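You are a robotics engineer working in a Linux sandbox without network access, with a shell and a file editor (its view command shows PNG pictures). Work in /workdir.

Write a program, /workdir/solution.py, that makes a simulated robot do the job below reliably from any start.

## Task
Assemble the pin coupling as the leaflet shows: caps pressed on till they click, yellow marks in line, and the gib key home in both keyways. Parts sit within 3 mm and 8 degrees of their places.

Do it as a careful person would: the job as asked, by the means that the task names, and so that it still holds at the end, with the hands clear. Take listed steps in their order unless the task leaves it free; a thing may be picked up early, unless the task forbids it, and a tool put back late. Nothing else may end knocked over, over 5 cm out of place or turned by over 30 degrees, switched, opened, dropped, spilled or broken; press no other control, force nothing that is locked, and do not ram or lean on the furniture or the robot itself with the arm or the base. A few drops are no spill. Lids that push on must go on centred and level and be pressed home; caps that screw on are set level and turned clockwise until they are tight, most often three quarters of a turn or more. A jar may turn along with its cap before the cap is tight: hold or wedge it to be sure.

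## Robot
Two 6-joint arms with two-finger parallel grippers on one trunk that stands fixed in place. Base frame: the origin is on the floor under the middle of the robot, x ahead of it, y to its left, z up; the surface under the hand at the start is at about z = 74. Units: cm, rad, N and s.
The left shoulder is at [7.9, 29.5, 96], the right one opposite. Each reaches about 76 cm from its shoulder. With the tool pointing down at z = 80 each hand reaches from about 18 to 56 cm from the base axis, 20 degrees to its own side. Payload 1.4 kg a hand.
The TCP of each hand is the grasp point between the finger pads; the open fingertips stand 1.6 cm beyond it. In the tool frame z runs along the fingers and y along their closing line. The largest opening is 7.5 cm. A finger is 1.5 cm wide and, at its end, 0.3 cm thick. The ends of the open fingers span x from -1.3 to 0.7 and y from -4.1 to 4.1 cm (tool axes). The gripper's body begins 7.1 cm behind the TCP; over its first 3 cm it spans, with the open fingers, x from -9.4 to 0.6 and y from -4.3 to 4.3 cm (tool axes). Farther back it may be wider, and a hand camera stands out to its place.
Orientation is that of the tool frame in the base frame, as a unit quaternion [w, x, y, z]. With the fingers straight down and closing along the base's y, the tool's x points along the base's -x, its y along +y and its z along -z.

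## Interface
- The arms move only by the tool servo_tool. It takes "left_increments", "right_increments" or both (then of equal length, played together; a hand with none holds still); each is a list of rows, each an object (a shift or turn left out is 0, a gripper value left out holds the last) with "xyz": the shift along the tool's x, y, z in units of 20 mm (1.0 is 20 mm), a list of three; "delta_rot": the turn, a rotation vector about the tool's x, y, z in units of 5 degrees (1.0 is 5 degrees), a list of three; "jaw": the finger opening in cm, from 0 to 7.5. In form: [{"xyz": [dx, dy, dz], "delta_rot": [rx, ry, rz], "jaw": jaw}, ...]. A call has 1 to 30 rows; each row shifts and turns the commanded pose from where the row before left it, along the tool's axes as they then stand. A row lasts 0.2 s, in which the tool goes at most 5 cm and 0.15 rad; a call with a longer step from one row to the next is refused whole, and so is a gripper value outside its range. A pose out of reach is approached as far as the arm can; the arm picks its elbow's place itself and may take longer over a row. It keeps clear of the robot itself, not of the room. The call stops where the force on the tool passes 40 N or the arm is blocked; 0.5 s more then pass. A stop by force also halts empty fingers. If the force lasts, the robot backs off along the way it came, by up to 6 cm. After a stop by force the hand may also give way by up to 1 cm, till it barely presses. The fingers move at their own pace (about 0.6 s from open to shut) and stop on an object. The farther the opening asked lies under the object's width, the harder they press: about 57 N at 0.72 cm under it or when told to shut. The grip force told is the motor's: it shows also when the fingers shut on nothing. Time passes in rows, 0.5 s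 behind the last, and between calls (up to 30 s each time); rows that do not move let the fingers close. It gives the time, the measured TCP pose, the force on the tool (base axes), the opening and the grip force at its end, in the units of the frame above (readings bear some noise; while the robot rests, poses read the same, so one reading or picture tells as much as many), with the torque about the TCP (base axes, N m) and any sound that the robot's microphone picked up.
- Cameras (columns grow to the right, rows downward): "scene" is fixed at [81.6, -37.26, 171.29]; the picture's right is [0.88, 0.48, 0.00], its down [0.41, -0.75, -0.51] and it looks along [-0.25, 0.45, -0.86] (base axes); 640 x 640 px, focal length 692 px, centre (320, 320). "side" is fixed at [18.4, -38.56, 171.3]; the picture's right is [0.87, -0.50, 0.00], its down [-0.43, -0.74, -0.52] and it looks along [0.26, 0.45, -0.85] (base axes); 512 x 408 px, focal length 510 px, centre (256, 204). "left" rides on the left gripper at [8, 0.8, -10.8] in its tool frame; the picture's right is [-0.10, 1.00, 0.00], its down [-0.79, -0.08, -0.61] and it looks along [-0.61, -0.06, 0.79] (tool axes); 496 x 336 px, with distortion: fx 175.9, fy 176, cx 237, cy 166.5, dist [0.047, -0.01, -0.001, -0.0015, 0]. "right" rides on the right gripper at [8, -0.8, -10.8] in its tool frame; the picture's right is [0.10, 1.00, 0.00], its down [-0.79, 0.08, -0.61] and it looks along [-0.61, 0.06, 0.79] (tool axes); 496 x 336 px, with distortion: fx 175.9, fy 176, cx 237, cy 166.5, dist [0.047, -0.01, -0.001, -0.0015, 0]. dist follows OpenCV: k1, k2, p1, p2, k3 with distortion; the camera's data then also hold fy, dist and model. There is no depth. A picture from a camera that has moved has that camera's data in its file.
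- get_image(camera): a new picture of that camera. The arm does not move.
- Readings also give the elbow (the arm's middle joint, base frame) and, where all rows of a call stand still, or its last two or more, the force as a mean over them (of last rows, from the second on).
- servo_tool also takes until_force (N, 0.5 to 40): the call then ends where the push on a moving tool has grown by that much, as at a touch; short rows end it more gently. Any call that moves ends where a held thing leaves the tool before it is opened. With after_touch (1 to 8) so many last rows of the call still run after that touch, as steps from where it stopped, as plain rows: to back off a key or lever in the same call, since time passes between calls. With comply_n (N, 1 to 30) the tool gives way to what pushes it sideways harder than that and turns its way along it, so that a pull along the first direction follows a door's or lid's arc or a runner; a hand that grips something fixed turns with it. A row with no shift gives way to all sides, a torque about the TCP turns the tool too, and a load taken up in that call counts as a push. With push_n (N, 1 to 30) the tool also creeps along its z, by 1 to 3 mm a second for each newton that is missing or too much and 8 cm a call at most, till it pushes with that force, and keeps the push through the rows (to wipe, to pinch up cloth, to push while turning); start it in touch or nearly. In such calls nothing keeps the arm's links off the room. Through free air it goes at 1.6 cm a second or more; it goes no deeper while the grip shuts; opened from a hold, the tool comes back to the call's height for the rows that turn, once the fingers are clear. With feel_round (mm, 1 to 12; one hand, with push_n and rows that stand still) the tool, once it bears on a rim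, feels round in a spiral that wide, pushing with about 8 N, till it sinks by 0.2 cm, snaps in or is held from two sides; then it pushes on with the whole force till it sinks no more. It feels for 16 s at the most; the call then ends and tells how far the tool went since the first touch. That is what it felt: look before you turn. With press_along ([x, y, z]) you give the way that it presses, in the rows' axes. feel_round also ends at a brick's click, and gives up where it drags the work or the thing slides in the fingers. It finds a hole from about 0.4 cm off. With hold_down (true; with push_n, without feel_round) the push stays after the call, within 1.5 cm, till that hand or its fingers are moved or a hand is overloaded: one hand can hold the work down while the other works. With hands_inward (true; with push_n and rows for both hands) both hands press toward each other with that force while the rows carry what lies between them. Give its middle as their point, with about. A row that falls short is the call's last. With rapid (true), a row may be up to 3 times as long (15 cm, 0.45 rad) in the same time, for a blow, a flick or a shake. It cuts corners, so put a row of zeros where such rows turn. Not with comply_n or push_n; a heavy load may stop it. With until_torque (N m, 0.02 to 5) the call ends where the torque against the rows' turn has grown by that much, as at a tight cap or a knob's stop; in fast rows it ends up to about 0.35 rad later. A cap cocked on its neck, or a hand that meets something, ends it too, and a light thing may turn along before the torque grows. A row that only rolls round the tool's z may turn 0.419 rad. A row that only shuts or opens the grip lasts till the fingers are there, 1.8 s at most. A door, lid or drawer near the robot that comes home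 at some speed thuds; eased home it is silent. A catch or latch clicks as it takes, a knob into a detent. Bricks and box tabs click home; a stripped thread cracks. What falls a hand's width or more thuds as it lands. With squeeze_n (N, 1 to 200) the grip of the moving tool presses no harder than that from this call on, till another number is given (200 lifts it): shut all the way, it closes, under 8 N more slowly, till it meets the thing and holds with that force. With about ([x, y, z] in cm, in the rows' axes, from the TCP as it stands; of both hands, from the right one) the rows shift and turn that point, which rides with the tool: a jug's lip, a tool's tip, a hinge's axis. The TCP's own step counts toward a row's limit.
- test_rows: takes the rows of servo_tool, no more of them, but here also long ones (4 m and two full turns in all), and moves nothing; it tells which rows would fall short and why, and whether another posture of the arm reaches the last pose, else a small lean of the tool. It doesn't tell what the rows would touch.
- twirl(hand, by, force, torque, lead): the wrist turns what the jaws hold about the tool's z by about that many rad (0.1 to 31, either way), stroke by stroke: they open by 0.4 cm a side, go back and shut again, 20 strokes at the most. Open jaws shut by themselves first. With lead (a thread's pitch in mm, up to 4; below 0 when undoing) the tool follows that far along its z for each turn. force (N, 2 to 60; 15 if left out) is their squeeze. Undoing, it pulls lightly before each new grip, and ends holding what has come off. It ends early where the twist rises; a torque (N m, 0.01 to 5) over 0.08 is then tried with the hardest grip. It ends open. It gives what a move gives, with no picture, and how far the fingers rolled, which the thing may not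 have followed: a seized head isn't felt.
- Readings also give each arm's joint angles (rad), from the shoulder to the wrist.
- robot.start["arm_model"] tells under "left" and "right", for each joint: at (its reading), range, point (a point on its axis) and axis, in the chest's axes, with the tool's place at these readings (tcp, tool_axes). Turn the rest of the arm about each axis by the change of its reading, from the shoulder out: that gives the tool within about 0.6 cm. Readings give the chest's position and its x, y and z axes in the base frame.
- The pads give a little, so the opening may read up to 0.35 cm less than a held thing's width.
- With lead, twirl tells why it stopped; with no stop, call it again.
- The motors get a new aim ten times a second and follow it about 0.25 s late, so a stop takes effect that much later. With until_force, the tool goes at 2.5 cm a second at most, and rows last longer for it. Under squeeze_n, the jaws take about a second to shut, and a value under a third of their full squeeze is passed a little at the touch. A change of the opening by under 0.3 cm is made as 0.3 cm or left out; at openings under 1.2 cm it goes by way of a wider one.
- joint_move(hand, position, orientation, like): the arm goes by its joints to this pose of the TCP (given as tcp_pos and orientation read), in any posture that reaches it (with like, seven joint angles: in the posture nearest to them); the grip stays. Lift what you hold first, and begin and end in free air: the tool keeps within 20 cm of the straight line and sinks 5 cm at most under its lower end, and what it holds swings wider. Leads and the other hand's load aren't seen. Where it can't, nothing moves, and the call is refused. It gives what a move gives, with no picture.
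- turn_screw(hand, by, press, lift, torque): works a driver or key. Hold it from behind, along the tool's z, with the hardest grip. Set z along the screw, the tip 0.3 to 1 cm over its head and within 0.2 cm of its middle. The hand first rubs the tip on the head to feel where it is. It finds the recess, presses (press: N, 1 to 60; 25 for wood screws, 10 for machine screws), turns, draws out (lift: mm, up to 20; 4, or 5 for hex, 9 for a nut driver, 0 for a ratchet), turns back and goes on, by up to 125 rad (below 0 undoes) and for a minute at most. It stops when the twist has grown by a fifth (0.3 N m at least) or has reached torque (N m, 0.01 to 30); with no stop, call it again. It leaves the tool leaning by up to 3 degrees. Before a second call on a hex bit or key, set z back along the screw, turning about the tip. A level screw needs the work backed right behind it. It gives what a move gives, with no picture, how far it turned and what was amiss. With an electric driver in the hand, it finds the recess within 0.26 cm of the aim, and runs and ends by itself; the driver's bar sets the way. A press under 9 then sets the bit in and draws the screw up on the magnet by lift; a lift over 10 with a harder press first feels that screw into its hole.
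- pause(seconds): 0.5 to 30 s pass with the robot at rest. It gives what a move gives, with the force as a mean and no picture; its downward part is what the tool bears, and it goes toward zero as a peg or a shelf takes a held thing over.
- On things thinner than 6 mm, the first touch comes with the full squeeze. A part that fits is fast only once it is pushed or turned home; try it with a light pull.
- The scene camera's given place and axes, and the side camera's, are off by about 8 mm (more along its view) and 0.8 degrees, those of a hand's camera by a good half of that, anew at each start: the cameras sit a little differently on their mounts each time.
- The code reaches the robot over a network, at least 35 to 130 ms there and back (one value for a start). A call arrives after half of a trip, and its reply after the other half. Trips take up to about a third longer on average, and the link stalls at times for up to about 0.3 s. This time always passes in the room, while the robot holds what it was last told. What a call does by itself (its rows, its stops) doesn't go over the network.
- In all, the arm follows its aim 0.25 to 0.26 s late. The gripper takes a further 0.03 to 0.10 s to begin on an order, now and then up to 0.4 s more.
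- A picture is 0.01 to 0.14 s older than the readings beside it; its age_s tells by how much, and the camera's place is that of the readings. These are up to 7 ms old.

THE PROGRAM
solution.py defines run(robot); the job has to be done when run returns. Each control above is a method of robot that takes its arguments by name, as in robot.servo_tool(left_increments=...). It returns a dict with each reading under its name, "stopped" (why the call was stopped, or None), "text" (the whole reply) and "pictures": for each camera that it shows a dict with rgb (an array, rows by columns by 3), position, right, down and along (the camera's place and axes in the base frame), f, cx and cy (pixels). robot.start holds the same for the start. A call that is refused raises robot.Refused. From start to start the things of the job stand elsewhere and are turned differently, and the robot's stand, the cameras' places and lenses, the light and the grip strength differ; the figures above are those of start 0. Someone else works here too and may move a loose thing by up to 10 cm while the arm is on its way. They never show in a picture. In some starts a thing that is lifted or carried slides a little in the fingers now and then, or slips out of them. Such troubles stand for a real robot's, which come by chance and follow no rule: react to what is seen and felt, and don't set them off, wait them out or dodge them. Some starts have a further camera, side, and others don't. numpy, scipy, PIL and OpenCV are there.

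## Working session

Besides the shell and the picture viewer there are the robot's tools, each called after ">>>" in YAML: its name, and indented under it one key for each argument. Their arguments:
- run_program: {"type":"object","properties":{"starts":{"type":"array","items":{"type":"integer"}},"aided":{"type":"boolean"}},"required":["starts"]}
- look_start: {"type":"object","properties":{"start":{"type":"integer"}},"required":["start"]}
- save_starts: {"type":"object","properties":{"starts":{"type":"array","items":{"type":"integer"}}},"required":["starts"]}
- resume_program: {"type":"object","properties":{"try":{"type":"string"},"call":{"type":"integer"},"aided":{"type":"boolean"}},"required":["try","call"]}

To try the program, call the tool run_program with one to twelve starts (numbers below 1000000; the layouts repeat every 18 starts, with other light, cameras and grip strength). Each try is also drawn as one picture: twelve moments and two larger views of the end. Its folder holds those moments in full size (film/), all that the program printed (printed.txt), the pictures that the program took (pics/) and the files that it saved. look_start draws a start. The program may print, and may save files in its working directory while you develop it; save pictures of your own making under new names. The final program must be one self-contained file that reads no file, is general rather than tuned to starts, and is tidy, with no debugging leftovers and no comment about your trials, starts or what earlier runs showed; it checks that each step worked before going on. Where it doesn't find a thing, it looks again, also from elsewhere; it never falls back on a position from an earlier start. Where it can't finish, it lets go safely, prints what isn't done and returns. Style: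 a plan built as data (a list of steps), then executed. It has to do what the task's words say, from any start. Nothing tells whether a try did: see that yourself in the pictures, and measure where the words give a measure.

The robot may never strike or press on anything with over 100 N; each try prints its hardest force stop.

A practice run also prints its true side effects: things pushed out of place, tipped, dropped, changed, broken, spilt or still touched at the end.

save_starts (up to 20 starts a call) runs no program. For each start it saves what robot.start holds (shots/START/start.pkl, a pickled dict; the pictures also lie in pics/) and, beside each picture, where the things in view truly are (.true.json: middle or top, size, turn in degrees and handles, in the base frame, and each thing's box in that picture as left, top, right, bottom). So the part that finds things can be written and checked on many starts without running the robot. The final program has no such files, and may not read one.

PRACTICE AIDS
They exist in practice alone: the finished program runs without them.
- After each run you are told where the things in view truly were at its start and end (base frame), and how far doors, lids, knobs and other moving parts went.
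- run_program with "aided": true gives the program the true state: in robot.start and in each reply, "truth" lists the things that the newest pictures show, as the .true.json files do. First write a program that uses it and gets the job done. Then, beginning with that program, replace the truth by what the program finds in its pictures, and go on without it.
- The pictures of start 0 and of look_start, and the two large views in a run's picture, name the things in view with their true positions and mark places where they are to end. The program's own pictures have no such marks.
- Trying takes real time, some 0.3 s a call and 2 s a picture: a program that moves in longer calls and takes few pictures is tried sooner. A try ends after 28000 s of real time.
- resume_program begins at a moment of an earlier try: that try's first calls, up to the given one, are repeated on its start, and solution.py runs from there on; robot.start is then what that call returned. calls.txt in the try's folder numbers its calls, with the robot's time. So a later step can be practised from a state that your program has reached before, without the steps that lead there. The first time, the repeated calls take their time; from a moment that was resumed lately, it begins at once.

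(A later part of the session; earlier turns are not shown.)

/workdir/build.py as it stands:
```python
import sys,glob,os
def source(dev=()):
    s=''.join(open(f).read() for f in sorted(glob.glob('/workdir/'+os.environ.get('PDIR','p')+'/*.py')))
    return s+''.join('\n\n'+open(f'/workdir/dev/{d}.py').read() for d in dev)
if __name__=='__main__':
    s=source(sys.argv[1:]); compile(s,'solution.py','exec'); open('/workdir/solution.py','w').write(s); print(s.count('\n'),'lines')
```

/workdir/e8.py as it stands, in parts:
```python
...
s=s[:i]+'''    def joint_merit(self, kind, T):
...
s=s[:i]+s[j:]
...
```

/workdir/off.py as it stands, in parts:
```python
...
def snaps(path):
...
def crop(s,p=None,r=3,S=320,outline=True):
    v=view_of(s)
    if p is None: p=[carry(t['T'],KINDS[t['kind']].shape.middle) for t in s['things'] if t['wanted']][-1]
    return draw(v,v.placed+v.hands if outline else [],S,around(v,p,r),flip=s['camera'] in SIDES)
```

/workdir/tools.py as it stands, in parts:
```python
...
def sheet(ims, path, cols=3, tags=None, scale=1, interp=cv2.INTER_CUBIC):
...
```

>>> run_program:
  starts: [73,76,74,81,83,85,88,89,79,84,77,78]
  aided: true

```text
start 73: the program ran to its end; ended at 957 s after 802 calls; force stops 0; side effects: none; picture: runs/014_start73/film.png
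truly, at the start (base frame, cm): drive pin middle [29.3, 29.2, 76.2], turned 81.0 degrees; brass pin washer middle [47.7, 34.2, 76.2], turned -102.0 degrees; rubber buffer middle [34.2, -19.4, 74.8], turned -138.0 degrees; drive pin middle [62.2, 3.0, 76.2], turned 83.0 degrees; brass pin washer middle [46.7, 29.5, 76.2], turned -102.0 degrees; rubber buffer middle [67.7, 2.8, 74.8], turned 179.0 degrees; drive pin middle [41.6, 8.7, 76.2], turned 162.0 degrees; brass pin washer middle [45.7, 24.8, 76.2], turned -102.0 degrees; rubber buffer middle [40.8, -23.4, 74.8], turned -127.0 degrees; drive pin middle [58.8, 1.7, 74.8], turned -122.0 degrees; brass pin washer middle [44.8, 20.1, 76.2], turned -102.0 degrees; rubber buffer middle [32.6, -23.8, 74.8], turned 88.0 degrees; centring piece middle [55.2, 19.8, 75.1], turned 152.0 degrees; upper coupling half middle [49.4, -13.8, 75.7], turned 68.0 degrees; keywayed shaft middle [65.5, 42.7, 77.1], turned -138.0 degrees; gib key middle [59.9, 22.2, 76.5], turned -88.0 degrees
truly, at the end (base frame, cm): brass pin washer middle [47.7, 34.3, 76.2], turned -102.0 degrees; rubber buffer middle [48.6, 6.5, 80.9], turned -111.0 degrees; rubber buffer middle [53.4, 6.5, 80.9], turned -153.0 degrees; rubber buffer middle [53.4, 1.7, 80.9], turned -135.0 degrees; drive pin middle [58.8, 1.7, 74.8], turned -122.0 degrees; rubber buffer middle [32.6, -23.8, 74.8], turned 88.0 degrees; upper coupling half middle [51.0, 4.1, 81.9], turned -89.0 degrees; keywayed shaft middle [51.0, 4.1, 83.9], turned -92.0 degrees; gib key middle [51.0, 2.7, 83.0], turned -86.0 degrees; red retaining cap middle [34.5, -38.5, 74.5], turned -81.0 degrees; red retaining cap middle [53.4, 1.7, 82.3], turned 160.0 degrees; red retaining cap middle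 [48.6, 6.5, 82.3], turned 73.0 degrees; red retaining cap middle [53.4, 6.5, 82.3], turned -156.0 degrees; pin block middle [38.0, 31.0, 75.0], turned -90.0 degrees; washer rail middle [46.3, 27.3, 75.2], turned -102.0 degrees; shaft block middle [59.6, 28.9, 75.0], turned -87.0 degrees
the pin isn't where it was
the pin rests otherwise than it seemed
the pin rests otherwise than it seemed
Not done: pin 4, washer 4, buffer 4, cap 4

start 76: the program ran to its end; ended at 1033 s after 851 calls; force stops 0; side effects: none; picture: runs/014_start76/film.png
truly, at the start (base frame, cm): drive pin middle [43.3, 7.3, 75.0], turned 130.0 degrees; brass pin washer middle [49.6, 21.8, 76.2], turned -99.0 degrees; rubber buffer middle [38.4, -45.6, 74.8], turned -146.0 degrees; drive pin middle [45.3, -13.0, 77.0], turned -85.0 degrees; brass pin washer middle [48.8, 17.0, 76.2], turned -99.0 degrees; rubber buffer middle [38.8, -52.5, 74.8], turned 26.0 degrees; drive pin middle [37.0, -6.0, 76.2], turned -27.0 degrees; brass pin washer middle [48.1, 12.3, 76.2], turned -99.0 degrees; rubber buffer middle [62.4, -12.9, 74.8], turned 121.0 degrees; drive pin middle [41.1, -5.6, 76.2], turned -58.0 degrees; brass pin washer middle [47.4, 7.6, 76.2], turned -99.0 degrees; rubber buffer middle [64.1, -36.6, 74.8], turned -54.0 degrees; centring piece middle [46.1, -3.4, 75.1], turned -41.0 degrees; upper coupling half middle [47.4, -39.2, 75.7], turned 10.0 degrees; keywayed shaft middle [64.6, 1.6, 77.1], turned 174.0 degrees; gib key middle [57.5, 12.5, 76.5], turned -90.0 degrees
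truly, at the end (base frame, cm): rubber buffer middle [48.6, -8.6, 80.9], turned -107.0 degrees; rubber buffer middle [48.6, -13.4, 80.9], turned 76.0 degrees; rubber buffer middle [53.4, -8.6, 80.9], turned 110.0 degrees; rubber buffer middle [53.4, -13.4, 80.9], turned -54.0 degrees; centring piece middle [51.0, -11.0, 79.7], turned -101.0 degrees; upper coupling half middle [51.0, -10.9, 81.9], turned -90.0 degrees; keywayed shaft middle [51.0, -10.9, 83.9], turned -91.0 degrees; gib key middle [51.0, -12.3, 83.0], turned -90.0 degrees; red retaining cap middle [48.6, -8.6, 82.3], turned 115.0 degrees; red retaining cap middle [53.4, -8.6, 82.3], turned -155.0 degrees; red retaining cap middle [48.6, -13.4, 82.3], turned 179.0 degrees; red retaining cap middle [53.4, -13.4, 82.3], turned 39.0 degrees; pin block middle [38.1, 13.9, 75.0], turned -88.0 degrees; washer rail middle [48.4, 14.6, 75.2], turned -99.0 degrees; shaft block middle [57.4, 19.3, 75.0], turned -90.0 degrees
the pin isn't where it was
the cap isn't where it was
The coupling is assembled.

start 74: the program ran to its end; ended at 779 s after 747 calls; force stops 0; side effects: none; picture: runs/014_start74/film.png
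truly, at the start (base frame, cm): drive pin middle [58.6, -6.1, 76.2], turned -134.0 degrees; brass pin washer middle [39.4, 27.2, 76.2], turned -85.0 degrees; rubber buffer middle [53.7, 5.2, 74.8], turned -130.0 degrees; drive pin middle [46.2, 4.6, 76.2], turned -156.0 degrees; brass pin washer middle [39.8, 22.4, 76.2], turned -85.0 degrees; rubber buffer middle [36.1, -4.9, 74.8], turned 32.0 degrees; drive pin middle [60.1, 23.0, 76.2], turned -34.0 degrees; brass pin washer middle [40.3, 17.6, 76.2], turned -85.0 degrees; rubber buffer middle [53.9, -44.6, 74.8], turned 145.0 degrees; drive pin middle [60.1, 5.5, 76.2], turned -39.0 degrees; brass pin washer middle [40.7, 12.9, 76.2], turned -85.0 degrees; rubber buffer middle [34.2, -48.9, 74.8], turned -142.0 degrees; centring piece middle [49.1, 10.7, 75.1], turned -34.0 degrees; upper coupling half middle [34.1, -21.8, 75.7], turned 179.0 degrees; keywayed shaft middle [39.3, 2.7, 77.1], turned 25.0 degrees; gib key middle [53.4, 12.7, 76.5], turned -92.0 degrees
truly, at the end (base frame, cm): drive pin middle [48.4, -8.4, 80.2], turned -164.0 degrees; rubber buffer middle [48.6, -3.7, 80.9], turned -99.0 degrees; drive pin middle [48.5, -3.6, 80.2], turned -170.0 degrees; rubber buffer middle [48.4, -8.5, 80.9], turned -8.0 degrees; brass pin washer middle [48.4, -8.5, 79.9], turned -105.0 degrees; rubber buffer middle [43.8, -3.5, 80.9], turned 172.0 degrees; brass pin washer middle [48.5, -3.6, 79.9], turned -119.0 degrees; rubber buffer middle [43.6, -8.4, 80.9], turned -86.0 degrees; centring piece middle [46.0, -6.0, 79.7], turned -81.0 degrees; upper coupling half middle [46.1, -6.0, 81.9], turned -93.0 degrees; keywayed shaft middle [46.1, -6.0, 83.9], turned -93.0 degrees; gib key middle [46.0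, -7.4, 83.0], turned -93.0 degrees; red retaining cap middle [43.8, -3.5, 82.3], turned -82.0 degrees; red retaining cap middle [43.6, -8.4, 82.3], turned 32.0 degrees; red retaining cap middle [48.6, -3.7, 82.3], turned -149.0 degrees; red retaining cap middle [48.4, -8.4, 82.3], turned 144.0 degrees
the shaft rests otherwise than it seemed
the shaft rests otherwise than it seemed
The coupling is assembled.

start 81: the program ran to its end; ended at 920 s after 850 calls; force stops 0; side effects: none; picture: runs/014_start81/film.png
truly, at the start (base frame, cm): drive pin middle [69.0, 32.5, 76.2], turned -111.0 degrees; brass pin washer middle [45.0, 30.2, 76.2], turned -74.0 degrees; rubber buffer middle [35.8, -11.8, 74.8], turned -34.0 degrees; drive pin middle [43.9, 41.5, 76.2], turned 27.0 degrees; brass pin washer middle [46.4, 25.6, 76.2], turned -74.0 degrees; rubber buffer middle [47.0, -25.1, 74.8], turned 58.0 degrees; drive pin middle [63.9, 22.3, 76.2], turned 136.0 degrees; brass pin washer middle [47.7, 21.0, 76.2], turned -74.0 degrees; rubber buffer middle [52.3, -6.0, 74.8], turned 40.0 degrees; drive pin middle [34.8, 0.7, 76.2], turned -147.0 degrees; brass pin washer middle [49.1, 16.4, 76.2], turned -74.0 degrees; rubber buffer middle [40.8, -20.5, 74.8], turned 95.0 degrees; centring piece middle [65.5, 39.3, 75.1], turned -101.0 degrees; upper coupling half middle [50.9, -15.7, 75.7], turned -3.0 degrees; keywayed shaft middle [42.3, 10.5, 77.1], turned 29.0 degrees; gib key middle [58.7, 28.9, 76.5], turned -86.0 degrees
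truly, at the end (base frame, cm): drive pin middle [48.6, 6.4, 80.2], turned -143.0 degrees; rubber buffer middle [53.4, 1.7, 80.9], turned -5.0 degrees; drive pin middle [48.6, 1.6, 80.2], turned 12.0 degrees; rubber buffer middle [48.5, 1.6, 80.9], turned 88.0 degrees; drive pin middle [53.4, 6.4, 80.2], turned 131.0 degrees; rubber buffer middle [53.4, 6.5, 80.9], turned 34.0 degrees; rubber buffer middle [48.6, 6.5, 80.9], turned 94.0 degrees; centring piece middle [51.0, 4.1, 79.7], turned -146.0 degrees; upper coupling half middle [51.0, 4.1, 81.9], turned -90.0 degrees; keywayed shaft middle [51.0, 4.2, 83.9], turned -90.0 degrees; gib key middle [51.0, 2.7, 83.0], turned -90.0 degrees; red retaining cap middle [53.4, 1.6, 82.3], turned -20.0 degrees; red retaining cap middle [53.4, 6.4, 82.3], turned -180.0 degrees; red retaining cap middle [48.6, 6.4, 82.3], turned 52.0 degrees; red retaining cap middle [48.6, 1.6, 82.3], turned 140.0 degrees; pin block middle [38.0, 31.0, 75.0], turned -90.0 degrees
The coupling is assembled.

start 83: the program ran to its end; ended at 958 s after 822 calls; force stops 0; side effects: none; picture: runs/014_start83/film.png
truly, at the start (base frame, cm): drive pin middle [37.8, 1.4, 76.2], turned -40.0 degrees; brass pin washer middle [46.4, 23.8, 76.2], turned -86.0 degrees; rubber buffer middle [59.7, -25.7, 74.8], turned 114.0 degrees; drive pin middle [53.9, 27.9, 76.2], turned 90.0 degrees; brass pin washer middle [46.8, 19.0, 76.2], turned -86.0 degrees; rubber buffer middle [40.1, -15.1, 74.8], turned 40.0 degrees; drive pin middle [28.6, -4.1, 76.2], turned -163.0 degrees; brass pin washer middle [47.1, 14.3, 76.2], turned -86.0 degrees; rubber buffer middle [47.4, -31.6, 74.8], turned 13.0 degrees; drive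 pin middle [46.7, 3.0, 76.2], turned 123.0 degrees; brass pin washer middle [47.5, 9.5, 76.2], turned -86.0 degrees; rubber buffer middle [42.2, -53.0, 74.8], turned -144.0 degrees; centring piece middle [59.6, 29.5, 75.1], turned 176.0 degrees; upper coupling half middle [58.6, -15.5, 75.7], turned -88.0 degrees; keywayed shaft middle [57.1, -3.6, 77.1], turned 81.0 degrees; gib key middle [59.2, 6.6, 76.5], turned -79.0 degrees
truly, at the end (base frame, cm): drive pin middle [48.4, -8.4, 80.2], turned -97.0 degrees; brass pin washer middle [45.9, 23.3, 76.2], turned -86.0 degrees; rubber buffer middle [48.4, -8.3, 80.9], turned 113.0 degrees; drive pin middle [51.6, 21.7, 74.7], turned 128.0 degrees; rubber buffer middle [48.4, -3.5, 80.9], turned 42.0 degrees; drive pin middle [43.6, -3.6, 80.2], turned -161.0 degrees; rubber buffer middle [43.6, -3.6, 80.9], turned 17.0 degrees; rubber buffer middle [42.2, -53.0, 74.8], turned -144.0 degrees; centring piece middle [46.0, -5.9, 79.7], turned 132.0 degrees; upper coupling half middle [46.0, -5.9, 81.9], turned -90.0 degrees; keywayed shaft middle [46.0, -5.9, 83.9], turned -91.0 degrees; gib key middle [46.0, -7.3, 83.0], turned -89.0 degrees; red retaining cap middle [48.4, -3.6, 82.3], turned 128.0 degrees; red retaining cap middle [43.6, -3.6, 82.3], turned -42.0 degrees; red retaining cap middle [48.4, -8.4, 82.3], turned 74.0 degrees; red retaining cap middle [32.9, -51.6, 74.5], turned 4.0 degrees
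the pin left the fingers
the fingers missed the pin
the fingers missed the pin
the fingers missed the pin
the fingers missed the pin
the pin isn't where it was
Not done: pin 4, washer 4, buffer 4, cap 4

start 85: the program ran to its end; ended at 1404 s after 1154 calls; force stops 0; side effects: none; picture: runs/014_start85/film.png
truly, at the start (base frame, cm): drive pin middle [45.9, 10.4, 76.2], turned -161.0 degrees; brass pin washer middle [49.2, 32.0, 76.2], turned -92.0 degrees; rubber buffer middle [41.7, -36.7, 74.8], turned 37.0 degrees; drive pin middle [32.7, 15.0, 76.2], turned -41.0 degrees; brass pin washer middle [49.1, 27.2, 76.2], turned -92.0 degrees; rubber buffer middle [33.3, -7.8, 74.8], turned 117.0 degrees; drive pin middle [42.2, -3.2, 76.2], turned 123.0 degrees; brass pin washer middle [48.9, 22.4, 76.2], turned -92.0 degrees; rubber buffer middle [30.3, -0.3, 74.8], turned 28.0 degrees; drive pin middle [30.7, 5.9, 76.2], turned 19.0 degrees; brass pin washer middle [48.8, 17.6, 76.2], turned -92.0 degrees; rubber buffer middle [40.3, -45.0, 74.8], turned 125.0 degrees; centring piece middle [64.5, 16.2, 75.1], turned -100.0 degrees; upper coupling half middle [59.3, -37.4, 75.7], turned 96.0 degrees; keywayed shaft middle [49.9, 45.3, 77.1], turned -16.0 degrees; gib key middle [60.3, 23.5, 76.5], turned -98.0 degrees
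truly, at the end (base frame, cm): rubber buffer middle [48.5, 1.5, 80.9], turned 52.0 degrees; drive pin middle [48.6, -3.4, 80.2], turned -62.0 degrees; rubber buffer middle [53.3, 1.5, 80.9], turned 179.0 degrees; rubber buffer middle [53.3, -3.3, 80.9], turned -30.0 degrees; rubber buffer middle [48.5, -3.3, 80.9], turned -172.0 degrees; upper coupling half middle [51.0, -0.9, 81.9], turned -91.0 degrees; keywayed shaft middle [51.0, -0.8, 83.9], turned -92.0 degrees; gib key middle [51.0, -2.3, 83.0], turned -91.0 degrees; red retaining cap middle [53.4, 1.4, 82.3], turned 38.0 degrees; red retaining cap middle [48.6, 1.4, 82.3], turned -148.0 degrees; red retaining cap middle [53.4, -3.4, 82.3], turned -72.0 degrees; red retaining cap middle [48.6, -3.4, 82.3], turned 5.0 degrees; pin block middle [38.0, 26.1, 75.0], turned -90.0 degrees; washer rail middle [49.0, 24.8, 75.2], turned -92.0 degrees; shaft block middle [61.4, 30.2, 75.0], turned -98.0 degrees
the cap rests otherwise than it seemed
the cap doesn't go in
the cap rests otherwise than it seemed
the cap rests otherwise than it seemed
the cap rests otherwise than it seemed
the cap rests otherwise than it seemed
the cap rests otherwise than it seemed
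the cap rests otherwise than it seemed
the cap rests otherwise than it seemed
the cap rests otherwise than it seemed
the cap rests otherwise than it seemed
the cap left the fingers
the shaft left the fingers
the shaft isn't where it was
The coupling is assembled.

start 88: the program ran to its end; ended at 749 s after 703 calls; force stops 0; side effects: none; picture: runs/014_start88/film.png
truly, at the start (base frame, cm): drive pin middle [60.3, 24.1, 76.2], turned 174.0 degrees; brass pin washer middle [41.9, 36.3, 76.2], turned -89.0 degrees; rubber buffer middle [38.0, -8.6, 74.8], turned -106.0 degrees; drive pin middle [55.5, 8.9, 76.2], turned -114.0 degrees; brass pin washer middle [42.0, 31.5, 76.2], turned -89.0 degrees; rubber buffer middle [50.8, -23.8, 74.8], turned -55.0 degrees; drive pin middle [27.3, 8.1, 76.2], turned -100.0 degrees; brass pin washer middle [42.0, 26.7, 76.2], turned -89.0 degrees; rubber buffer middle [33.8, 6.1, 74.8], turned 73.0 degrees; drive pin middle [43.6, -5.8, 76.2], turned -156.0 degrees; brass pin washer middle [42.1, 21.9, 76.2], turned -89.0 degrees; rubber buffer middle [35.1, -45.6, 74.8], turned 160.0 degrees; centring piece middle [60.6, 13.4, 75.1], turned -29.0 degrees; upper coupling half middle [57.2, -7.1, 75.7], turned -133.0 degrees; keywayed shaft middle [57.1, 44.9, 77.1], turned 53.0 degrees; gib key middle [50.3, 23.9, 76.5], turned -97.0 degrees
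truly, at the end (base frame, cm): drive pin middle [43.6, 1.6, 80.2], turned 171.0 degrees; rubber buffer middle [48.4, 1.6, 80.9], turned -91.0 degrees; drive pin middle [48.4, 6.4, 80.2], turned -100.0 degrees; rubber buffer middle [43.6, 6.4, 80.9], turned -66.0 degrees; drive pin middle [43.6, 6.4, 80.1], turned -70.0 degrees; rubber buffer middle [48.4, 6.4, 80.9], turned 117.0 degrees; drive pin middle [48.4, 1.6, 80.2], turned -139.0 degrees; brass pin washer middle [48.4, 6.4, 79.9], turned -60.0 degrees; rubber buffer middle [43.6, 1.6, 80.9], turned -128.0 degrees; centring piece middle [46.0, 4.0, 79.7], turned -43.0 degrees; upper coupling half middle [46.0, 3.9, 81.9], turned -90.0 degrees; keywayed shaft middle [46.0, 3.9, 83.9], turned -91.0 degrees; gib key middle [46.0, 2.5, 83.0], turned -90.0 degrees; red retaining cap middle [48.4, 6.4, 82.3], turned 70.0 degrees; red retaining cap middle [43.6, 6.4, 82.3], turned -60.0 degrees; red retaining cap middle [43.6, 1.6, 82.3], turned 165.0 degrees
The coupling is assembled.

start 89: the program ran to its end; ended at 761 s after 811 calls; force stops 0; side effects: none; picture: runs/014_start89/film.png
truly, at the start (base frame, cm): drive pin middle [64.0, 1.6, 76.2], turned -148.0 degrees; brass pin washer middle [48.6, 29.4, 76.2], turned -100.0 degrees; rubber buffer middle [48.8, -49.7, 74.8], turned 136.0 degrees; drive pin middle [35.4, -8.9, 76.2], turned 154.0 degrees; brass pin washer middle [47.7, 24.7, 76.2], turned -100.0 degrees; rubber buffer middle [37.4, -23.2, 74.8], turned -49.0 degrees; drive pin middle [53.0, 8.9, 76.2], turned 107.0 degrees; brass pin washer middle [46.9, 20.0, 76.2], turned -100.0 degrees; rubber buffer middle [60.1, -21.9, 74.8], turned -11.0 degrees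; drive pin middle [32.5, 23.0, 76.2], turned 113.0 degrees; brass pin washer middle [46.0, 15.3, 76.2], turned -100.0 degrees; rubber buffer middle [39.7, -9.4, 74.8], turned 154.0 degrees; centring piece middle [30.4, 18.2, 75.1], turned -2.0 degrees; upper coupling half middle [47.9, -22.0, 75.7], turned -45.0 degrees; keywayed shaft middle [39.0, -2.0, 77.1], turned 105.0 degrees; gib key middle [59.4, 10.3, 76.5], turned -120.0 degrees
truly, at the end (base frame, cm): rubber buffer middle [48.6, -8.3, 80.9], turned -154.0 degrees; brass pin washer middle [53.4, -8.3, 79.9], turned -164.0 degrees; rubber buffer middle [48.6, -3.5, 80.9], turned -48.0 degrees; brass pin washer middle [48.6, -3.5, 79.9], turned -120.0 degrees; rubber buffer middle [53.4, -8.3, 80.9], turned -24.0 degrees; rubber buffer middle [53.4, -3.5, 80.9], turned 154.0 degrees; upper coupling half middle [51.0, -5.9, 81.9], turned -91.0 degrees; keywayed shaft middle [51.0, -5.9, 83.9], turned -92.0 degrees; gib key middle [51.0, -7.3, 83.0], turned -91.0 degrees; red retaining cap middle [53.4, -3.5, 82.3], turned -50.0 degrees; red retaining cap middle [53.4, -8.4, 82.3], turned 122.0 degrees; red retaining cap middle [48.6, -8.4, 82.3], turned -65.0 degrees; red retaining cap middle [48.6, -3.5, 82.3], turned -19.0 degrees; pin block middle [38.0, 21.0, 75.0], turned -90.0 degrees; washer rail middle [47.3, 22.4, 75.2], turned -100.0 degrees; shaft block middle [62.6, 15.9, 75.0], turned -121.0 degrees
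the washer isn't where it was
The coupling is assembled.

start 79: the program ran to its end; ended at 1158 s after 829 calls; force stops 1, the hardest at 40 N; side effects: none; picture: runs/014_start79/film.png
truly, at the start (base frame, cm): drive pin middle [33.1, 25.9, 76.2], turned -53.0 degrees; brass pin washer middle [48.6, 25.8, 76.2], turned -86.0 degrees; rubber buffer middle [49.6, -0.3, 74.8], turned 48.0 degrees; drive pin middle [51.7, 4.9, 76.2], turned -104.0 degrees; brass pin washer middle [48.9, 21.0, 76.2], turned -86.0 degrees; rubber buffer middle [41.1, -13.6, 74.8], turned 69.0 degrees; drive pin middle [42.3, 23.5, 76.2], turned 142.0 degrees; brass pin washer middle [49.3, 16.2, 76.2], turned -86.0 degrees; rubber buffer middle [31.8, -36.4, 74.8], turned -88.0 degrees; drive pin middle [55.8, 27.7, 76.2], turned -74.0 degrees; brass pin washer middle [49.6, 11.4, 76.2], turned -86.0 degrees; rubber buffer middle [37.6, -19.3, 74.8], turned -122.0 degrees; centring piece middle [66.5, 24.7, 75.1], turned 24.0 degrees; upper coupling half middle [54.9, -49.5, 75.7], turned -100.0 degrees; keywayed shaft middle [61.6, -12.5, 77.1], turned -31.0 degrees; gib key middle [68.6, -2.5, 76.5], turned -78.0 degrees
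truly, at the end (base frame, cm): drive pin middle [32.7, -8.4, 74.7], turned 63.0 degrees; brass pin washer middle [48.6, 25.7, 76.2], turned -86.0 degrees; rubber buffer middle [53.4, -8.6, 80.9], turned 45.0 degrees; rubber buffer middle [53.4, -13.4, 80.9], turned 37.0 degrees; rubber buffer middle [31.8, -36.4, 74.8], turned -88.0 degrees; rubber buffer middle [48.6, -8.6, 80.9], turned -139.0 degrees; upper coupling half middle [51.1, -11.0, 81.9], turned -90.0 degrees; keywayed shaft middle [61.2, -11.0, 75.0], turned 46.0 degrees; gib key middle [51.1, -11.6, 82.7], turned -93.0 degrees; red retaining cap middle [62.3, -39.2, 74.5], turned 19.0 degrees; red retaining cap middle [53.4, -13.4, 82.3], turned 70.0 degrees; red retaining cap middle [48.6, -8.6, 82.3], turned -166.0 degrees; red retaining cap middle [53.4, -8.6, 82.3], turned 143.0 degrees; pin block middle [38.0, 16.0, 75.0], turned -90.0 degrees; washer rail middle [49.2, 18.6, 75.2], turned -86.0 degrees
no way for the right hand
the pin left the fingers
the pin rests otherwise than it seemed
the pin rests otherwise than it seemed
the pin rests otherwise than it seemed
the fingers missed the pin
the pin rests otherwise than it seemed
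the shaft left the fingers
the gib key hasn't stayed in its place
Not done: pin 4, washer 4, buffer 4, cap 4, shaft, gib key

start 84: the program ran to its end; ended at 988 s after 891 calls; force stops 0; side effects: cp cap2 on the floor; picture: runs/014_start84/film.png
truly, at the start (base frame, cm): drive pin middle [76.8, 31.0, 76.2], turned 168.0 degrees; brass pin washer middle [50.1, 40.3, 76.2], turned -110.0 degrees; rubber buffer middle [43.6, 12.3, 74.8], turned -34.0 degrees; drive pin middle [59.3, 43.9, 76.2], turned -102.0 degrees; brass pin washer middle [48.5, 35.8, 76.2], turned -110.0 degrees; rubber buffer middle [39.9, -32.1, 74.8], turned -178.0 degrees; drive pin middle [41.2, 17.1, 76.2], turned -152.0 degrees; brass pin washer middle [46.8, 31.3, 76.2], turned -110.0 degrees; rubber buffer middle [59.0, -15.8, 74.8], turned -102.0 degrees; drive pin middle [32.2, 34.2, 76.2], turned -57.0 degrees; brass pin washer middle [45.2, 26.8, 76.2], turned -110.0 degrees; rubber buffer middle [40.2, 5.9, 74.8], turned 44.0 degrees; centring piece middle [52.7, 11.2, 75.4], turned -170.0 degrees; upper coupling half middle [47.9, -22.2, 75.7], turned 140.0 degrees; keywayed shaft middle [49.7, 51.2, 77.1], turned 92.0 degrees; gib key middle [62.7, 16.3, 76.5], turned -90.0 degrees
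truly, at the end (base frame, cm): rubber buffer middle [53.4, 6.5, 80.9], turned 4.0 degrees; drive pin middle [48.6, 1.6, 80.2], turned -133.0 degrees; rubber buffer middle [48.6, 1.6, 80.9], turned -147.0 degrees; rubber buffer middle [48.6, 6.4, 80.9], turned -103.0 degrees; rubber buffer middle [53.4, 1.7, 80.9], turned 42.0 degrees; centring piece middle [51.0, 4.0, 79.7], turned 7.0 degrees; upper coupling half middle [51.0, 4.1, 81.9], turned -89.0 degrees; keywayed shaft middle [51.0, 4.1, 83.9], turned -91.0 degrees; gib key middle [51.0, 2.7, 83.0], turned -89.0 degrees; red retaining cap middle [53.4, 1.6, 82.3], turned -10.0 degrees; red retaining cap middle [53.4, 6.4, 82.3], turned -88.0 degrees; red retaining cap middle [48.6, 6.4, 82.3], turned -173.0 degrees; pin block middle [38.1, 31.1, 75.0], turned -90.0 degrees; washer rail middle [47.6, 33.6, 75.2], turned -110.0 degrees; shaft block middle [62.6, 23.1, 75.0], turned -91.0 degrees
the cap left the fingers
the cap hasn't stayed in its place
Not done: cap 4

start 77: the program ran to its end; ended at 801 s after 705 calls; force stops 0; side effects: none; picture: runs/014_start77/film.png
truly, at the start (base frame, cm): drive pin middle [64.2, 13.4, 76.2], turned -71.0 degrees; brass pin washer middle [38.0, 28.2, 76.2], turned -90.0 degrees; rubber buffer middle [21.7, -3.4, 74.8], turned 32.0 degrees; drive pin middle [34.2, 6.3, 76.2], turned -21.0 degrees; brass pin washer middle [38.0, 23.4, 76.2], turned -90.0 degrees; rubber buffer middle [21.7, -41.5, 74.8], turned -23.0 degrees; drive pin middle [21.7, 20.9, 76.2], turned 27.0 degrees; brass pin washer middle [38.0, 18.6, 76.2], turned -90.0 degrees; rubber buffer middle [43.7, -32.0, 74.8], turned -60.0 degrees; drive pin middle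 [54.8, 30.4, 76.2], turned -124.0 degrees; brass pin washer middle [38.0, 13.8, 76.2], turned -90.0 degrees; rubber buffer middle [29.3, -11.1, 74.8], turned 101.0 degrees; centring piece middle [28.8, 5.8, 75.1], turned -173.0 degrees; upper coupling half middle [32.7, -21.5, 75.7], turned 29.0 degrees; keywayed shaft middle [49.5, -0.4, 77.1], turned -6.0 degrees; gib key middle [45.8, 14.0, 76.5], turned -88.0 degrees
truly, at the end (base frame, cm): drive pin middle [43.4, -8.4, 80.2], turned -85.0 degrees; brass pin washer middle [38.5, -8.4, 79.9], turned 165.0 degrees; rubber buffer middle [43.4, -8.5, 80.9], turned -57.0 degrees; drive pin middle [43.4, -3.6, 80.2], turned -51.0 degrees; brass pin washer middle [38.6, -3.6, 79.9], turned -150.0 degrees; rubber buffer middle [38.5, -8.4, 80.9], turned 68.0 degrees; drive pin middle [38.6, -3.6, 80.2], turned 104.0 degrees; brass pin washer middle [43.4, -8.5, 79.9], turned -120.0 degrees; rubber buffer middle [38.6, -3.6, 80.9], turned -43.0 degrees; brass pin washer middle [43.4, -3.6, 79.9], turned -121.0 degrees; rubber buffer middle [43.4, -3.6, 80.9], turned 65.0 degrees; centring piece middle [41.0, -6.0, 79.7], turned 157.0 degrees; upper coupling half middle [40.9, -6.0, 81.9], turned -91.0 degrees; keywayed shaft middle [41.0, -6.1, 83.9], turned -94.0 degrees; gib key middle [40.9, -7.5, 83.0], turned -91.0 degrees; red retaining cap middle [38.6, -3.6, 82.3], turned -156.0 degrees
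The coupling is assembled.

start 78: the program ran to its end; ended at 821 s after 856 calls; force stops 0; side effects: none; picture: runs/014_start78/film.png
truly, at the start (base frame, cm): drive pin middle [69.8, 10.8, 76.2], turned -125.0 degrees; brass pin washer middle [52.2, 24.6, 76.2], turned -88.0 degrees; rubber buffer middle [41.7, -37.6, 74.8], turned 179.0 degrees; drive pin middle [49.2, 30.7, 76.2], turned 22.0 degrees; brass pin washer middle [52.3, 19.8, 76.2], turned -88.0 degrees; rubber buffer middle [46.3, -26.1, 74.8], turned 162.0 degrees; drive pin middle [42.5, 9.7, 76.2], turned 26.0 degrees; brass pin washer middle [52.5, 15.0, 76.2], turned -88.0 degrees; rubber buffer middle [38.5, -12.9, 74.8], turned -69.0 degrees; drive pin middle [40.0, -6.8, 76.2], turned -150.0 degrees; brass pin washer middle [52.6, 10.2, 76.2], turned -88.0 degrees; rubber buffer middle [54.9, -27.2, 74.8], turned -131.0 degrees; centring piece middle [50.5, 39.0, 75.1], turned -105.0 degrees; upper coupling half middle [60.9, -17.4, 75.7], turned -151.0 degrees; keywayed shaft middle [51.9, 44.7, 77.1], turned 10.0 degrees; gib key middle [63.0, 24.6, 76.5], turned -82.0 degrees
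truly, at the end (base frame, cm): drive pin middle [58.4, 1.4, 80.2], turned -109.0 degrees; brass pin washer middle [53.6, -3.3, 79.9], turned -75.0 degrees; rubber buffer middle [53.6, -3.3, 80.9], turned -136.0 degrees; drive pin middle [53.6, -3.3, 80.2], turned 8.0 degrees; brass pin washer middle [53.6, 1.5, 79.9], turned -104.0 degrees; rubber buffer middle [53.6, 1.5, 80.9], turned 158.0 degrees; drive pin middle [53.6, 1.5, 80.2], turned 25.0 degrees; brass pin washer middle [58.4, -3.4, 79.9], turned -108.0 degrees; rubber buffer middle [58.4, 1.5, 80.9], turned -25.0 degrees; drive pin middle [58.4, -3.4, 80.2], turned 178.0 degrees; brass pin washer middle [58.4, 1.4, 79.9], turned -105.0 degrees; rubber buffer middle [58.4, -3.4, 80.9], turned -131.0 degrees; centring piece middle [56.0, -0.9, 79.7], turned -150.0 degrees; upper coupling half middle [56.0, -0.9, 81.9], turned -90.0 degrees; keywayed shaft middle [56.1, -0.8, 83.9], turned -90.0 degrees; gib key middle [56.1, -2.3, 83.0], turned -90.0 degrees
The coupling is assembled.
```

```bash
cd /workdir; cp -r p p_014; cat lg.py; awk '/STEP pin 4/,/STEP washer 1/' runs/014_start73/log.txt | cut -c1-200 | grep -v SEARCHED; awk '/STEP pin 4/,/STEP washer 1/' runs/014_start83/log.txt | cut -c1-200 | grep -v SEARCHED
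```

```text
import sys,re
def lines(p):
    for l in open(p if p.endswith('.txt') else p+'/log.txt'):
        l=l.rstrip()
        l=re.sub(r"'(left|right)_mean force': \[[^]]*\],? ?|'stops so far': ('[^']*'|\d+),? ?|'stopped in row[^:]*: (\"[^\"]*\"|'[^']*'),? ?|; the commanded pose is now the measured one|np.float64| \[\] ","",l)
        if re.search(r"STOP \{[^}]*\} None F \[[^]]*\] ?\{\}",l) and 'push_n' not in l: continue
        l=re.sub(r" sig \[[^]]*\]","",l); l=re.sub(r"^\[(\d+) \d+s\]",r"[\1 ",l); l=re.sub(r"'press_along': \[[^]]*\],? ?","",l); l=l.replace("stopped in row","row").replace("'until_force'","uf").replace("{}","")
        l=re.sub(r" +"," ",l).replace("[ ","[").replace(" ]","]")
        yield l
if __name__=='__main__':
    a,b=(int(sys.argv[2]),int(sys.argv[3])) if len(sys.argv)>3 else (0,1e9); pat=sys.argv[4] if len(sys.argv)>4 else ''
    n=0;last=None
    for l in lines(sys.argv[1]):
        m=re.match(r"\[(\d+) ",l); n=int(m[1]) if m else n
        if a<=n<=b and re.search(pat,l): print(l[:230])
[176 205s] STEP pin 4
[205 241s] PICK pin [57.76  3.39 75.54] lying left tilt 33 head -36 open 1.9 cost 4.0
[207 276s]    forget pin [57.77  3.37 75.54]
[207 276s]    TROUBLE the pin isn't where it was
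[217 288s]    forget shaft [65.96 42.75 73.99]
[217 288s]    forget shaft [56.83  3.8  75.24]
[217 288s] PICK pin [67.03 43.93 74.  ]  left tilt 40 head 15 open 2.4 cost 1.2
[219 299s]    TROUBLE the pin rests otherwise than it seemed
[247 334s]    forget pin [69.89 45.88 75.1 ]
[275 397s]    forget shaft [49.41  9.12 75.41]
[275 397s]    forget shaft [56.89  3.83 75.4 ]
[275 397s]    forget shaft [16.3 31.9 74. ]
[275 397s] PICK pin [67.01 43.84 74.  ]  left tilt 46 head 45 open 2.4 cost 2.3
[277 431s]    TROUBLE the pin rests otherwise than it seemed
[277 431s] FAILED pin 4 no pin can be found or reached
[278 435s] STEP washer 1
[160 193s] STEP pin 4
[160 193s] PICK pin [53.22 29.34 74.  ]  left tilt 25 head -0 open 2.4 cost 0.3
[162 197s]   confirm [53.26 29.33 73.98] rate 0.66 sur 0.3 sig [0.77 0.15 0.75]
[164 198s]   confirm [53.27 29.34 73.97] rate 0.62 sur 0.3 sig [0.7  0.13 0.65]
[169 202s]  picked w 0.85 F 55.3 grip err mm/deg [ 0.03  0.   -0.01 -0.   -0.09  0.19]
[171 203s] PUT pin [44.09 -7.36 77.87] (1.3,) lower half
[172 206s]    forget pin [54.22 19.53 86.97]
[172 206s]    TROUBLE the pin left the fingers
[182 217s] PICK pin [52.62 25.39 74.36] lying left tilt 40 head 41 open 2.4 cost 0.9
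[184 233s]   confirm [52.81 25.78 74.41] rate 0.59 sur 2.4 sig [0.57 0.37 1.53]
[186 235s]   confirm [52.81 25.78 74.42] rate 0.43 sur 1.0 sig [0.47 0.27 1.42]
[193 240s]    forget pin [52.8  25.77 74.43]
[193 240s]    TROUBLE the fingers missed the pin
[203 254s]    forget gib key [ 24.73 -59.12  74.28]
[203 254s]    forget shaft [64.74  2.25 77.1 ]
[227 294s] PICK pin [52.99 25.73 74.47] lying left tilt 51 head 44 open 2.4 cost 3.6
[229 311s]   confirm [53.27 26.04 74.5 ] rate 0.5 sur 5.4 sig [0.45 0.57 2.49]
[231 313s]   confirm [53.22 26.04 74.5 ] rate 0.38 sur 0.7 sig [0.38 0.35 1.95]
[238 319s]    forget pin [53.22 26.04 74.51]
[238 319s]    TROUBLE the fingers missed the pin
[248 332s] PICK pin [52.73 24.93 74.96] lying right tilt 51 head 44 open 2.4 cost 3.9
[250 352s]   confirm [53.03 25.36 74.92] rate 0.62 sur 1.7 sig [0.71 0.33 2.13]
[252 353s]   confirm [52.99 25.35 74.91] rate 0.59 sur 3.2 sig [0.55 0.26 1.73]
[263 362s]    forget pin [52.99 25.35 74.91]
[263 362s]    TROUBLE the fingers missed the pin
[274 379s]    forget pin [52.66 25.03 74.94]
[300 421s]    forget pin [51.29 23.81 74.73]
[300 421s] PICK pin [52.71 25.01 74.98] lying right tilt 51 head 42 open 1.9 cost 7.7
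[302 442s]   confirm [52.92 25.19 74.96] rate 0.63 sur 0.9 sig [0.81 0.26 1.89]
[304 444s]   confirm [52.93 25.23 74.94] rate 0.66 sur 5.7 sig [0.59 0.22 1.48]
[315 452s]    forget pin [52.94 25.32 74.92]
[315 452s]    TROUBLE the fingers missed the pin
[326 469s]    forget washer [45.92 25.4  76.01]
[326 469s]    forget washer [46.31 20.36 76.09]
[326 469s]    forget washer rack [46.67 18.06 74.  ]
[326 469s]    forget washer [46.92 15.65 76.01]
[326 469s] PICK pin [ 45.35 -52.49  74.  ]  right tilt 25 head -30 open 2.4 cost 0.3
[328 482s]    forget pin [ 45.35 -52.49  74.  ]
[328 482s]    TROUBLE the pin isn't where it was
[335 486s]    forget washer [47.21 10.44 75.86]
[335 486s]    forget shaft [49.79 21.96 74.98]
[361 524s]    forget gib key [ 24.61 -64.26  74.3 ]
[361 524s]    forget washer [42.34 -4.69 79.2 ]
[361 524s]    forget shaft [53.74 24.36 74.86]
[361 524s] FAILED pin 4 no pin can be found or reached
[361 524s] STEP washer 1
```

```bash
cd /workdir && cat tr.py | head -20; python3 tr.py 014_start83 "drive pin" 170 330 | tail -12 | cut -c1-200; python3 - <<'E'
from off import *
ss=[s for s in snaps('runs/014_start83') if s['n'] in (184,186,188,190,229,231,233,250,252,254,302,304)]
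im=[crop(s,np.array([52.5,25.3,74.7]),4.5,310) for s in ss]; tags=[str(s['n']) for s in ss]
ss=[s for s in snaps('runs/014_start73') if s['n'] in (207,)]
im+=[crop(s,np.array([58.3,1.2,74.7]),5,310,o) for s in ss for o in (0,1)]; tags+=['73']*2
sheet(im,'v/a.png',5,tags)
E
sed -n 1,148p p/40_parts.py
```

```text
"tr.py RUN kind a b : truth of things near calls"
exec(open('/workdir/off.py').read())
rec=load('runs/'+sys.argv[1]); a,b=int(sys.argv[3]),int(sys.argv[4]); last=None
for n,(name,kw,r) in enumerate(rec):
    if a<=n<=b and r.get('truth'):
        t=r['truth']; t=t['things'] if isinstance(t,dict) else t
        s=[(x['centre'],x['tilt'],x['yaw']) for x in t if sys.argv[2] in x['name']]
        if s and s!=last: print(n,kw.get('camera',''),*s); last=s
170  ([48.4, -8.4, 80.2], 0, -99.0) ([53.9, 28.0, 78.0], 1, 90.0) ([43.6, -3.6, 80.2], 0, -163.0) ([48.4, -3.6, 80.2], 0, 108.0)
172  ([48.4, -8.4, 80.2], 0, -99.0) ([51.1, 22.3, 74.7], 98, 126.0) ([43.6, -3.6, 80.2], 0, -163.0) ([48.4, -3.6, 80.2], 0, 108.0)
191  ([48.4, -8.4, 80.2], 0, -99.0) ([51.1, 22.3, 74.7], 99, 127.0) ([43.6, -3.6, 80.2], 0, -163.0) ([48.4, -3.6, 80.2], 0, 108.0)
192  ([48.4, -8.4, 80.2], 0, -99.0) ([51.2, 22.2, 74.7], 98, 128.0) ([43.6, -3.6, 80.2], 0, -163.0) ([48.4, -3.6, 80.2], 0, 108.0)
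236  ([48.4, -8.4, 80.2], 0, -99.0) ([51.4, 22.0, 74.7], 99, 128.0) ([43.6, -3.6, 80.2], 0, -163.0) ([48.4, -3.6, 80.2], 0, 108.0)
237  ([48.4, -8.4, 80.2], 0, -99.0) ([51.5, 21.9, 74.7], 98, 129.0) ([43.6, -3.6, 80.2], 0, -163.0) ([48.4, -3.6, 80.2], 0, 108.0)
307  ([48.4, -8.4, 80.2], 0, -99.0) ([51.4, 21.9, 74.7], 98, 129.0) ([43.6, -3.6, 80.2], 0, -163.0) ([48.4, -3.6, 80.2], 0, 108.0)
311  ([48.4, -8.4, 80.2], 0, -99.0) ([51.5, 21.8, 74.7], 98, 129.0) ([43.6, -3.6, 80.2], 0, -163.0) ([48.4, -3.6, 80.2], 0, 108.0)
313  ([48.4, -8.4, 80.2], 0, -99.0) ([51.6, 21.7, 74.7], 98, 128.0) ([43.6, -3.6, 80.2], 0, -163.0) ([48.4, -3.6, 80.2], 0, 108.0)


# ---------------------------------------------------------------- the things of the job
# Each has z along its axis and its origin under its foot. Marks lie toward +x, keyways toward +y.

TABLE = 74.0
PLATE_TOP, FLANGE_TOP, HUB_TOP = 0.8, 5.2, 3.4
PIN_PLACES = [(3.4 * math.cos(a), 3.4 * math.sin(a)) for a in np.radians([45, 135, 225, 315])]
RACK_PITCH = (-7.2, -2.4, 2.4, 7.2)


def marked(shape, start, z):
    return shape.path((4.8, 0.3, z), (start, 0.3, z), (start, -0.3, z), (4.8, -0.3, z))


def lower_half():
    holes = [Drum(0.53, FLANGE_TOP - 1.6, 9, at) for at in PIN_PLACES] + [Drum(1.03, FLANGE_TOP - 1, 9)]
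    shape = Shape(Drum(3, PLATE_TOP, FLANGE_TOP - 1)).box((-6, 6), (-6, 6), (0, PLATE_TOP))
    shape.drum(4.9, FLANGE_TOP - 1.8, FLANGE_TOP, (0, 0.03), holes=holes).mouth(1.0, FLANGE_TOP, bevel=0.06)
    for at in PIN_PLACES:
        shape.mouth(0.5, FLANGE_TOP, at, bevel=0.06)
        shape.solids.append(Drum(0.7, PLATE_TOP, PLATE_TOP + 0.5, 4.8 * np.sign(at)))
    return marked(shape, 3.52, FLANGE_TOP)


def upper_half():
    shape = Shape().drum(4.9, 0, 1.4, (0.05, 0.05), holes=[Drum(1.15, -1, 3, at) for at in PIN_PLACES])
    shape.drum(1.9, 1.4, HUB_TOP, (0, 0.05), holes=[Drum(1.02, 1, 4), block((-0.33, 0.33), (0, 1.36), (1, 4))])
    for at in PIN_PLACES:
        shape.mouth(1.15, 1.4, at).mouth(1.15, 0, at, up=-1)
    shape.mouth(1.02, HUB_TOP, notch=0.36)
    shape.path((0.34, 1.02, HUB_TOP), (0.34, 1.36, HUB_TOP), (-0.34, 1.36, HUB_TOP), (-0.34, 1.02, HUB_TOP))
    return marked(shape, 3.0, 1.4)


def shaft():
    shape = Shape().drum(1.0, 0, 6.2, (0.08, 0.08), holes=[block((-0.33, 0.33), (0.68, 2), (-1, 7))], notch=0.33)
    return with_keyway(shape)


def with_keyway(shape):
    return shape.path((0.33, 0.94, 0), (0.33, 0.94, 6.2), (0.33, 0.68, 6.2),
                      (-0.33, 0.68, 6.2), (-0.33, 0.94, 6.2), (-0.33, 0.94, 0))


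def gib_key():
    shape = Shape(block((-0.3, 0.3), (-0.3, 0.3), (0, 2.6)), block((-0.3, 0.3), (-0.3, 1.1), (2.5, 3.9)),
                  contrast=0.85, inner=0.25)
    profile = [(-0.3, 0), (0.3, 0), (0.3, 2.5), (1.1, 2.5), (1.1, 3.9), (-0.3, 3.9), (-0.3, 0)]
    for x in (-0.3, 0.3):
        shape.path(*[(x, y, z) for y, z in profile])
    for y, z in profile[1:]:
        shape.path((-0.3, y, z), (0.3, y, z))
    return shape


def pin():
    shape = Shape(contrast=0.78).drum(0.5, 0, 1.35, (0.12, 0)).drum(0.8, 1.35, 1.8, (0.03, 0.04))
    return shape.drum(0.5, 1.8, 3.8, (0, 0.04)).drum(0.3, 3.8, 4.5, (0, 0.04))


def centring_piece():
    return Shape().drum(1.0, 0, 0.6, (0.1, 0)).drum(1.6, 0.6, 1.6, (0.05, 0.05)).drum(1.0, 1.6, 2.2, (0, 0.1))


def ring(height, bore, bevel, fuzz):
    shape = Shape(fuzz=fuzz).drum(1.1, 0, height, (bevel, bevel), holes=[Drum(bore, -1, 3)])
    return shape.mouth(bore, height).mouth(bore, 0, up=-1)


def cap():
    return Shape().drum(0.79, 0, 1.1, (0.05, 0.1)).mouth(0.33, 0, up=-1)


def rack(length, width, height, holes=(), pegs=()):
    shape = Shape().box((-length / 2, length / 2), (-width / 2, width / 2), (0, height))
    for x, r in holes:
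        shape.mouth(r, height, (x, 0), bevel=0)
    shape.solids += [Drum(0.78, height, 2.0, (x, 0)) for x in pegs]
    return shape


def leaflet():
    panel = [(0, -21.2, 0), (0, 21.2, 0), (15.5, 21.2, 26.1), (15.5, -21.2, 26.1)]
    return Shape(Hull(panel + [(19.3, -21.2, 0), (19.3, 21.2, 0)])).path(*panel, panel[0])


@dataclass(eq=False)
class Hold:
    """A way to have a part between the pads."""
    width: float
    pinch: tuple             # the point between the pads
    rise: float              # how high that is over the fingertips
    headings: tuple = (0,)   # of the fingers, in degrees, when the part stands
    lying: bool = True       # it also serves when the part doesn't
    cost: float = 0.0


@dataclass(eq=False)
class Kind:
    name: str
    shape: Shape
    colour: str
    count: int = 1
    rests: tuple = (0,)      # the tilts, in degrees, at which it can rest on a table
    keyed: bool = False      # its turn about its own axis matters
    two_way: bool = False    # either end may be up
    mark: tuple = None       # where its yellow mark is
    sockets: tuple = ()      # x, z, depth, and by how many degrees each thing that can stand there leans
    holds: tuple = ()
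    squeeze: float = 200
    mass: float = 0.0
    wobble: float = 0.3      # by how many degrees it can lean in its seat
    also: tuple = ()         # other colours that show on it

    @property
    def shows(self):
        return self.colour, *self.also


BASE = Kind("lower half", lower_half(), "grey", keyed=True, mark=(4.2, 0, FLANGE_TOP), also=("dark",))
LEAFLET = Kind("leaflet", leaflet(), "grey", keyed=True, also=("dark", "red", "tan", "yellow"))
PIN_RACK = Kind("pin rack", rack(19.0, 4.6, 2.0, [(x, 0.54) for x in RACK_PITCH]), "tan", keyed=True,
                sockets=tuple((x, 0.6, 1.4, {"pin": 0, "gib key": 18}) for x in RACK_PITCH))
WASHER_RACK = Kind("washer rack", rack(18.8, 4.4, 1.17, pegs=RACK_PITCH), "tan", keyed=True,
                   sockets=tuple((x, 2.0, 0.5, {"washer": 0}) for x in RACK_PITCH))
KEY_RACK = Kind("key rack", rack(19.0, 5.0, 2.0, [(-6.4, 1.04), (0, 1.04), (6.4, 0.46)]), "tan", keyed=True,
                sockets=((6.4, 0.6, 1.4, {"gib key": 0}),))
CENTRING = Kind("centring piece", centring_piece(), "tan", rests=(0, 43, 90), two_way=True,
                holds=(Hold(3.2, (0, 0, 1.33), 0.38), Hold(2.0, (0, 0, 1.98), 0.25, cost=3.0)))
PIN = Kind("pin", pin(), "grey", 4, rests=(0, 98.5, 78), wobble=1.2,
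           holds=(Hold(1.0, (0, 0, 2.8), 0.65), Hold(1.0, (0, 0, 3.35), 0.5, cost=1.5)))
WASHER = Kind("washer", ring(0.4, 0.53, 0.04, 0.15), "yellow", 4, two_way=True, also=("tan",),
              holds=(Hold(2.2, (0, 0, 0.2), 0.45), Hold(2.2, (0, 0, 0.3), 0.16, cost=2.0)))
BUFFER = Kind("buffer", ring(1.6, 0.51, 0.14, 0.5), "dark", 4, rests=(0, 90), two_way=True,
              holds=(Hold(2.2, (0, 0, 0.9), 0.55),), squeeze=40)
CAP = Kind("cap", cap(), "red", 4, rests=(0, 90, 180), holds=(Hold(1.6, (0, 0, 0.65), 0.42),), squeeze=35)
UPPER = Kind("upper half", upper_half(), "grey", keyed=True, mark=(3.9, 0, 1.4), mass=0.6, also=("dark", "tan", "yellow"),
             holds=(Hold(3.8, (0, 0, 2.4), 0.65, tuple(range(0, 360, 15))),))
SHAFT = Kind("shaft", shaft(), "grey", rests=(0, 90), keyed=True, two_way=True, mass=0.15,
             holds=(Hold(2.0, (0, 0, 4.6), 0.7, tuple(a for a in range(0, 360, 15) if 20 < a % 180 < 160)),))
KEY = Kind("gib key", gib_key(), "dark", rests=(90, -90), keyed=True,
           holds=(Hold(0.6, (0, 0.95, 3.3), 0.5, (90, 270), False), Hold(0.6, (0, 0.4, 3.3), 0.55, (90, 270), False),
                  Hold(1.4, (0, 0.4, 3.2), 0.4, (), cost=0.5)))
KEYWAY, PLAIN_SHAFT = with_keyway(Shape(*SHAFT.shape.solids)), Shape().drum(1.0, 0, 6.2, (0.08, 0.08))
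RACKS = (PIN_RACK, WASHER_RACK, KEY_RACK)
FIXTURES = (BASE, *RACKS)
PARTS = (UPPER, SHAFT, CENTRING, PIN, BUFFER, CAP, WASHER, KEY)
```

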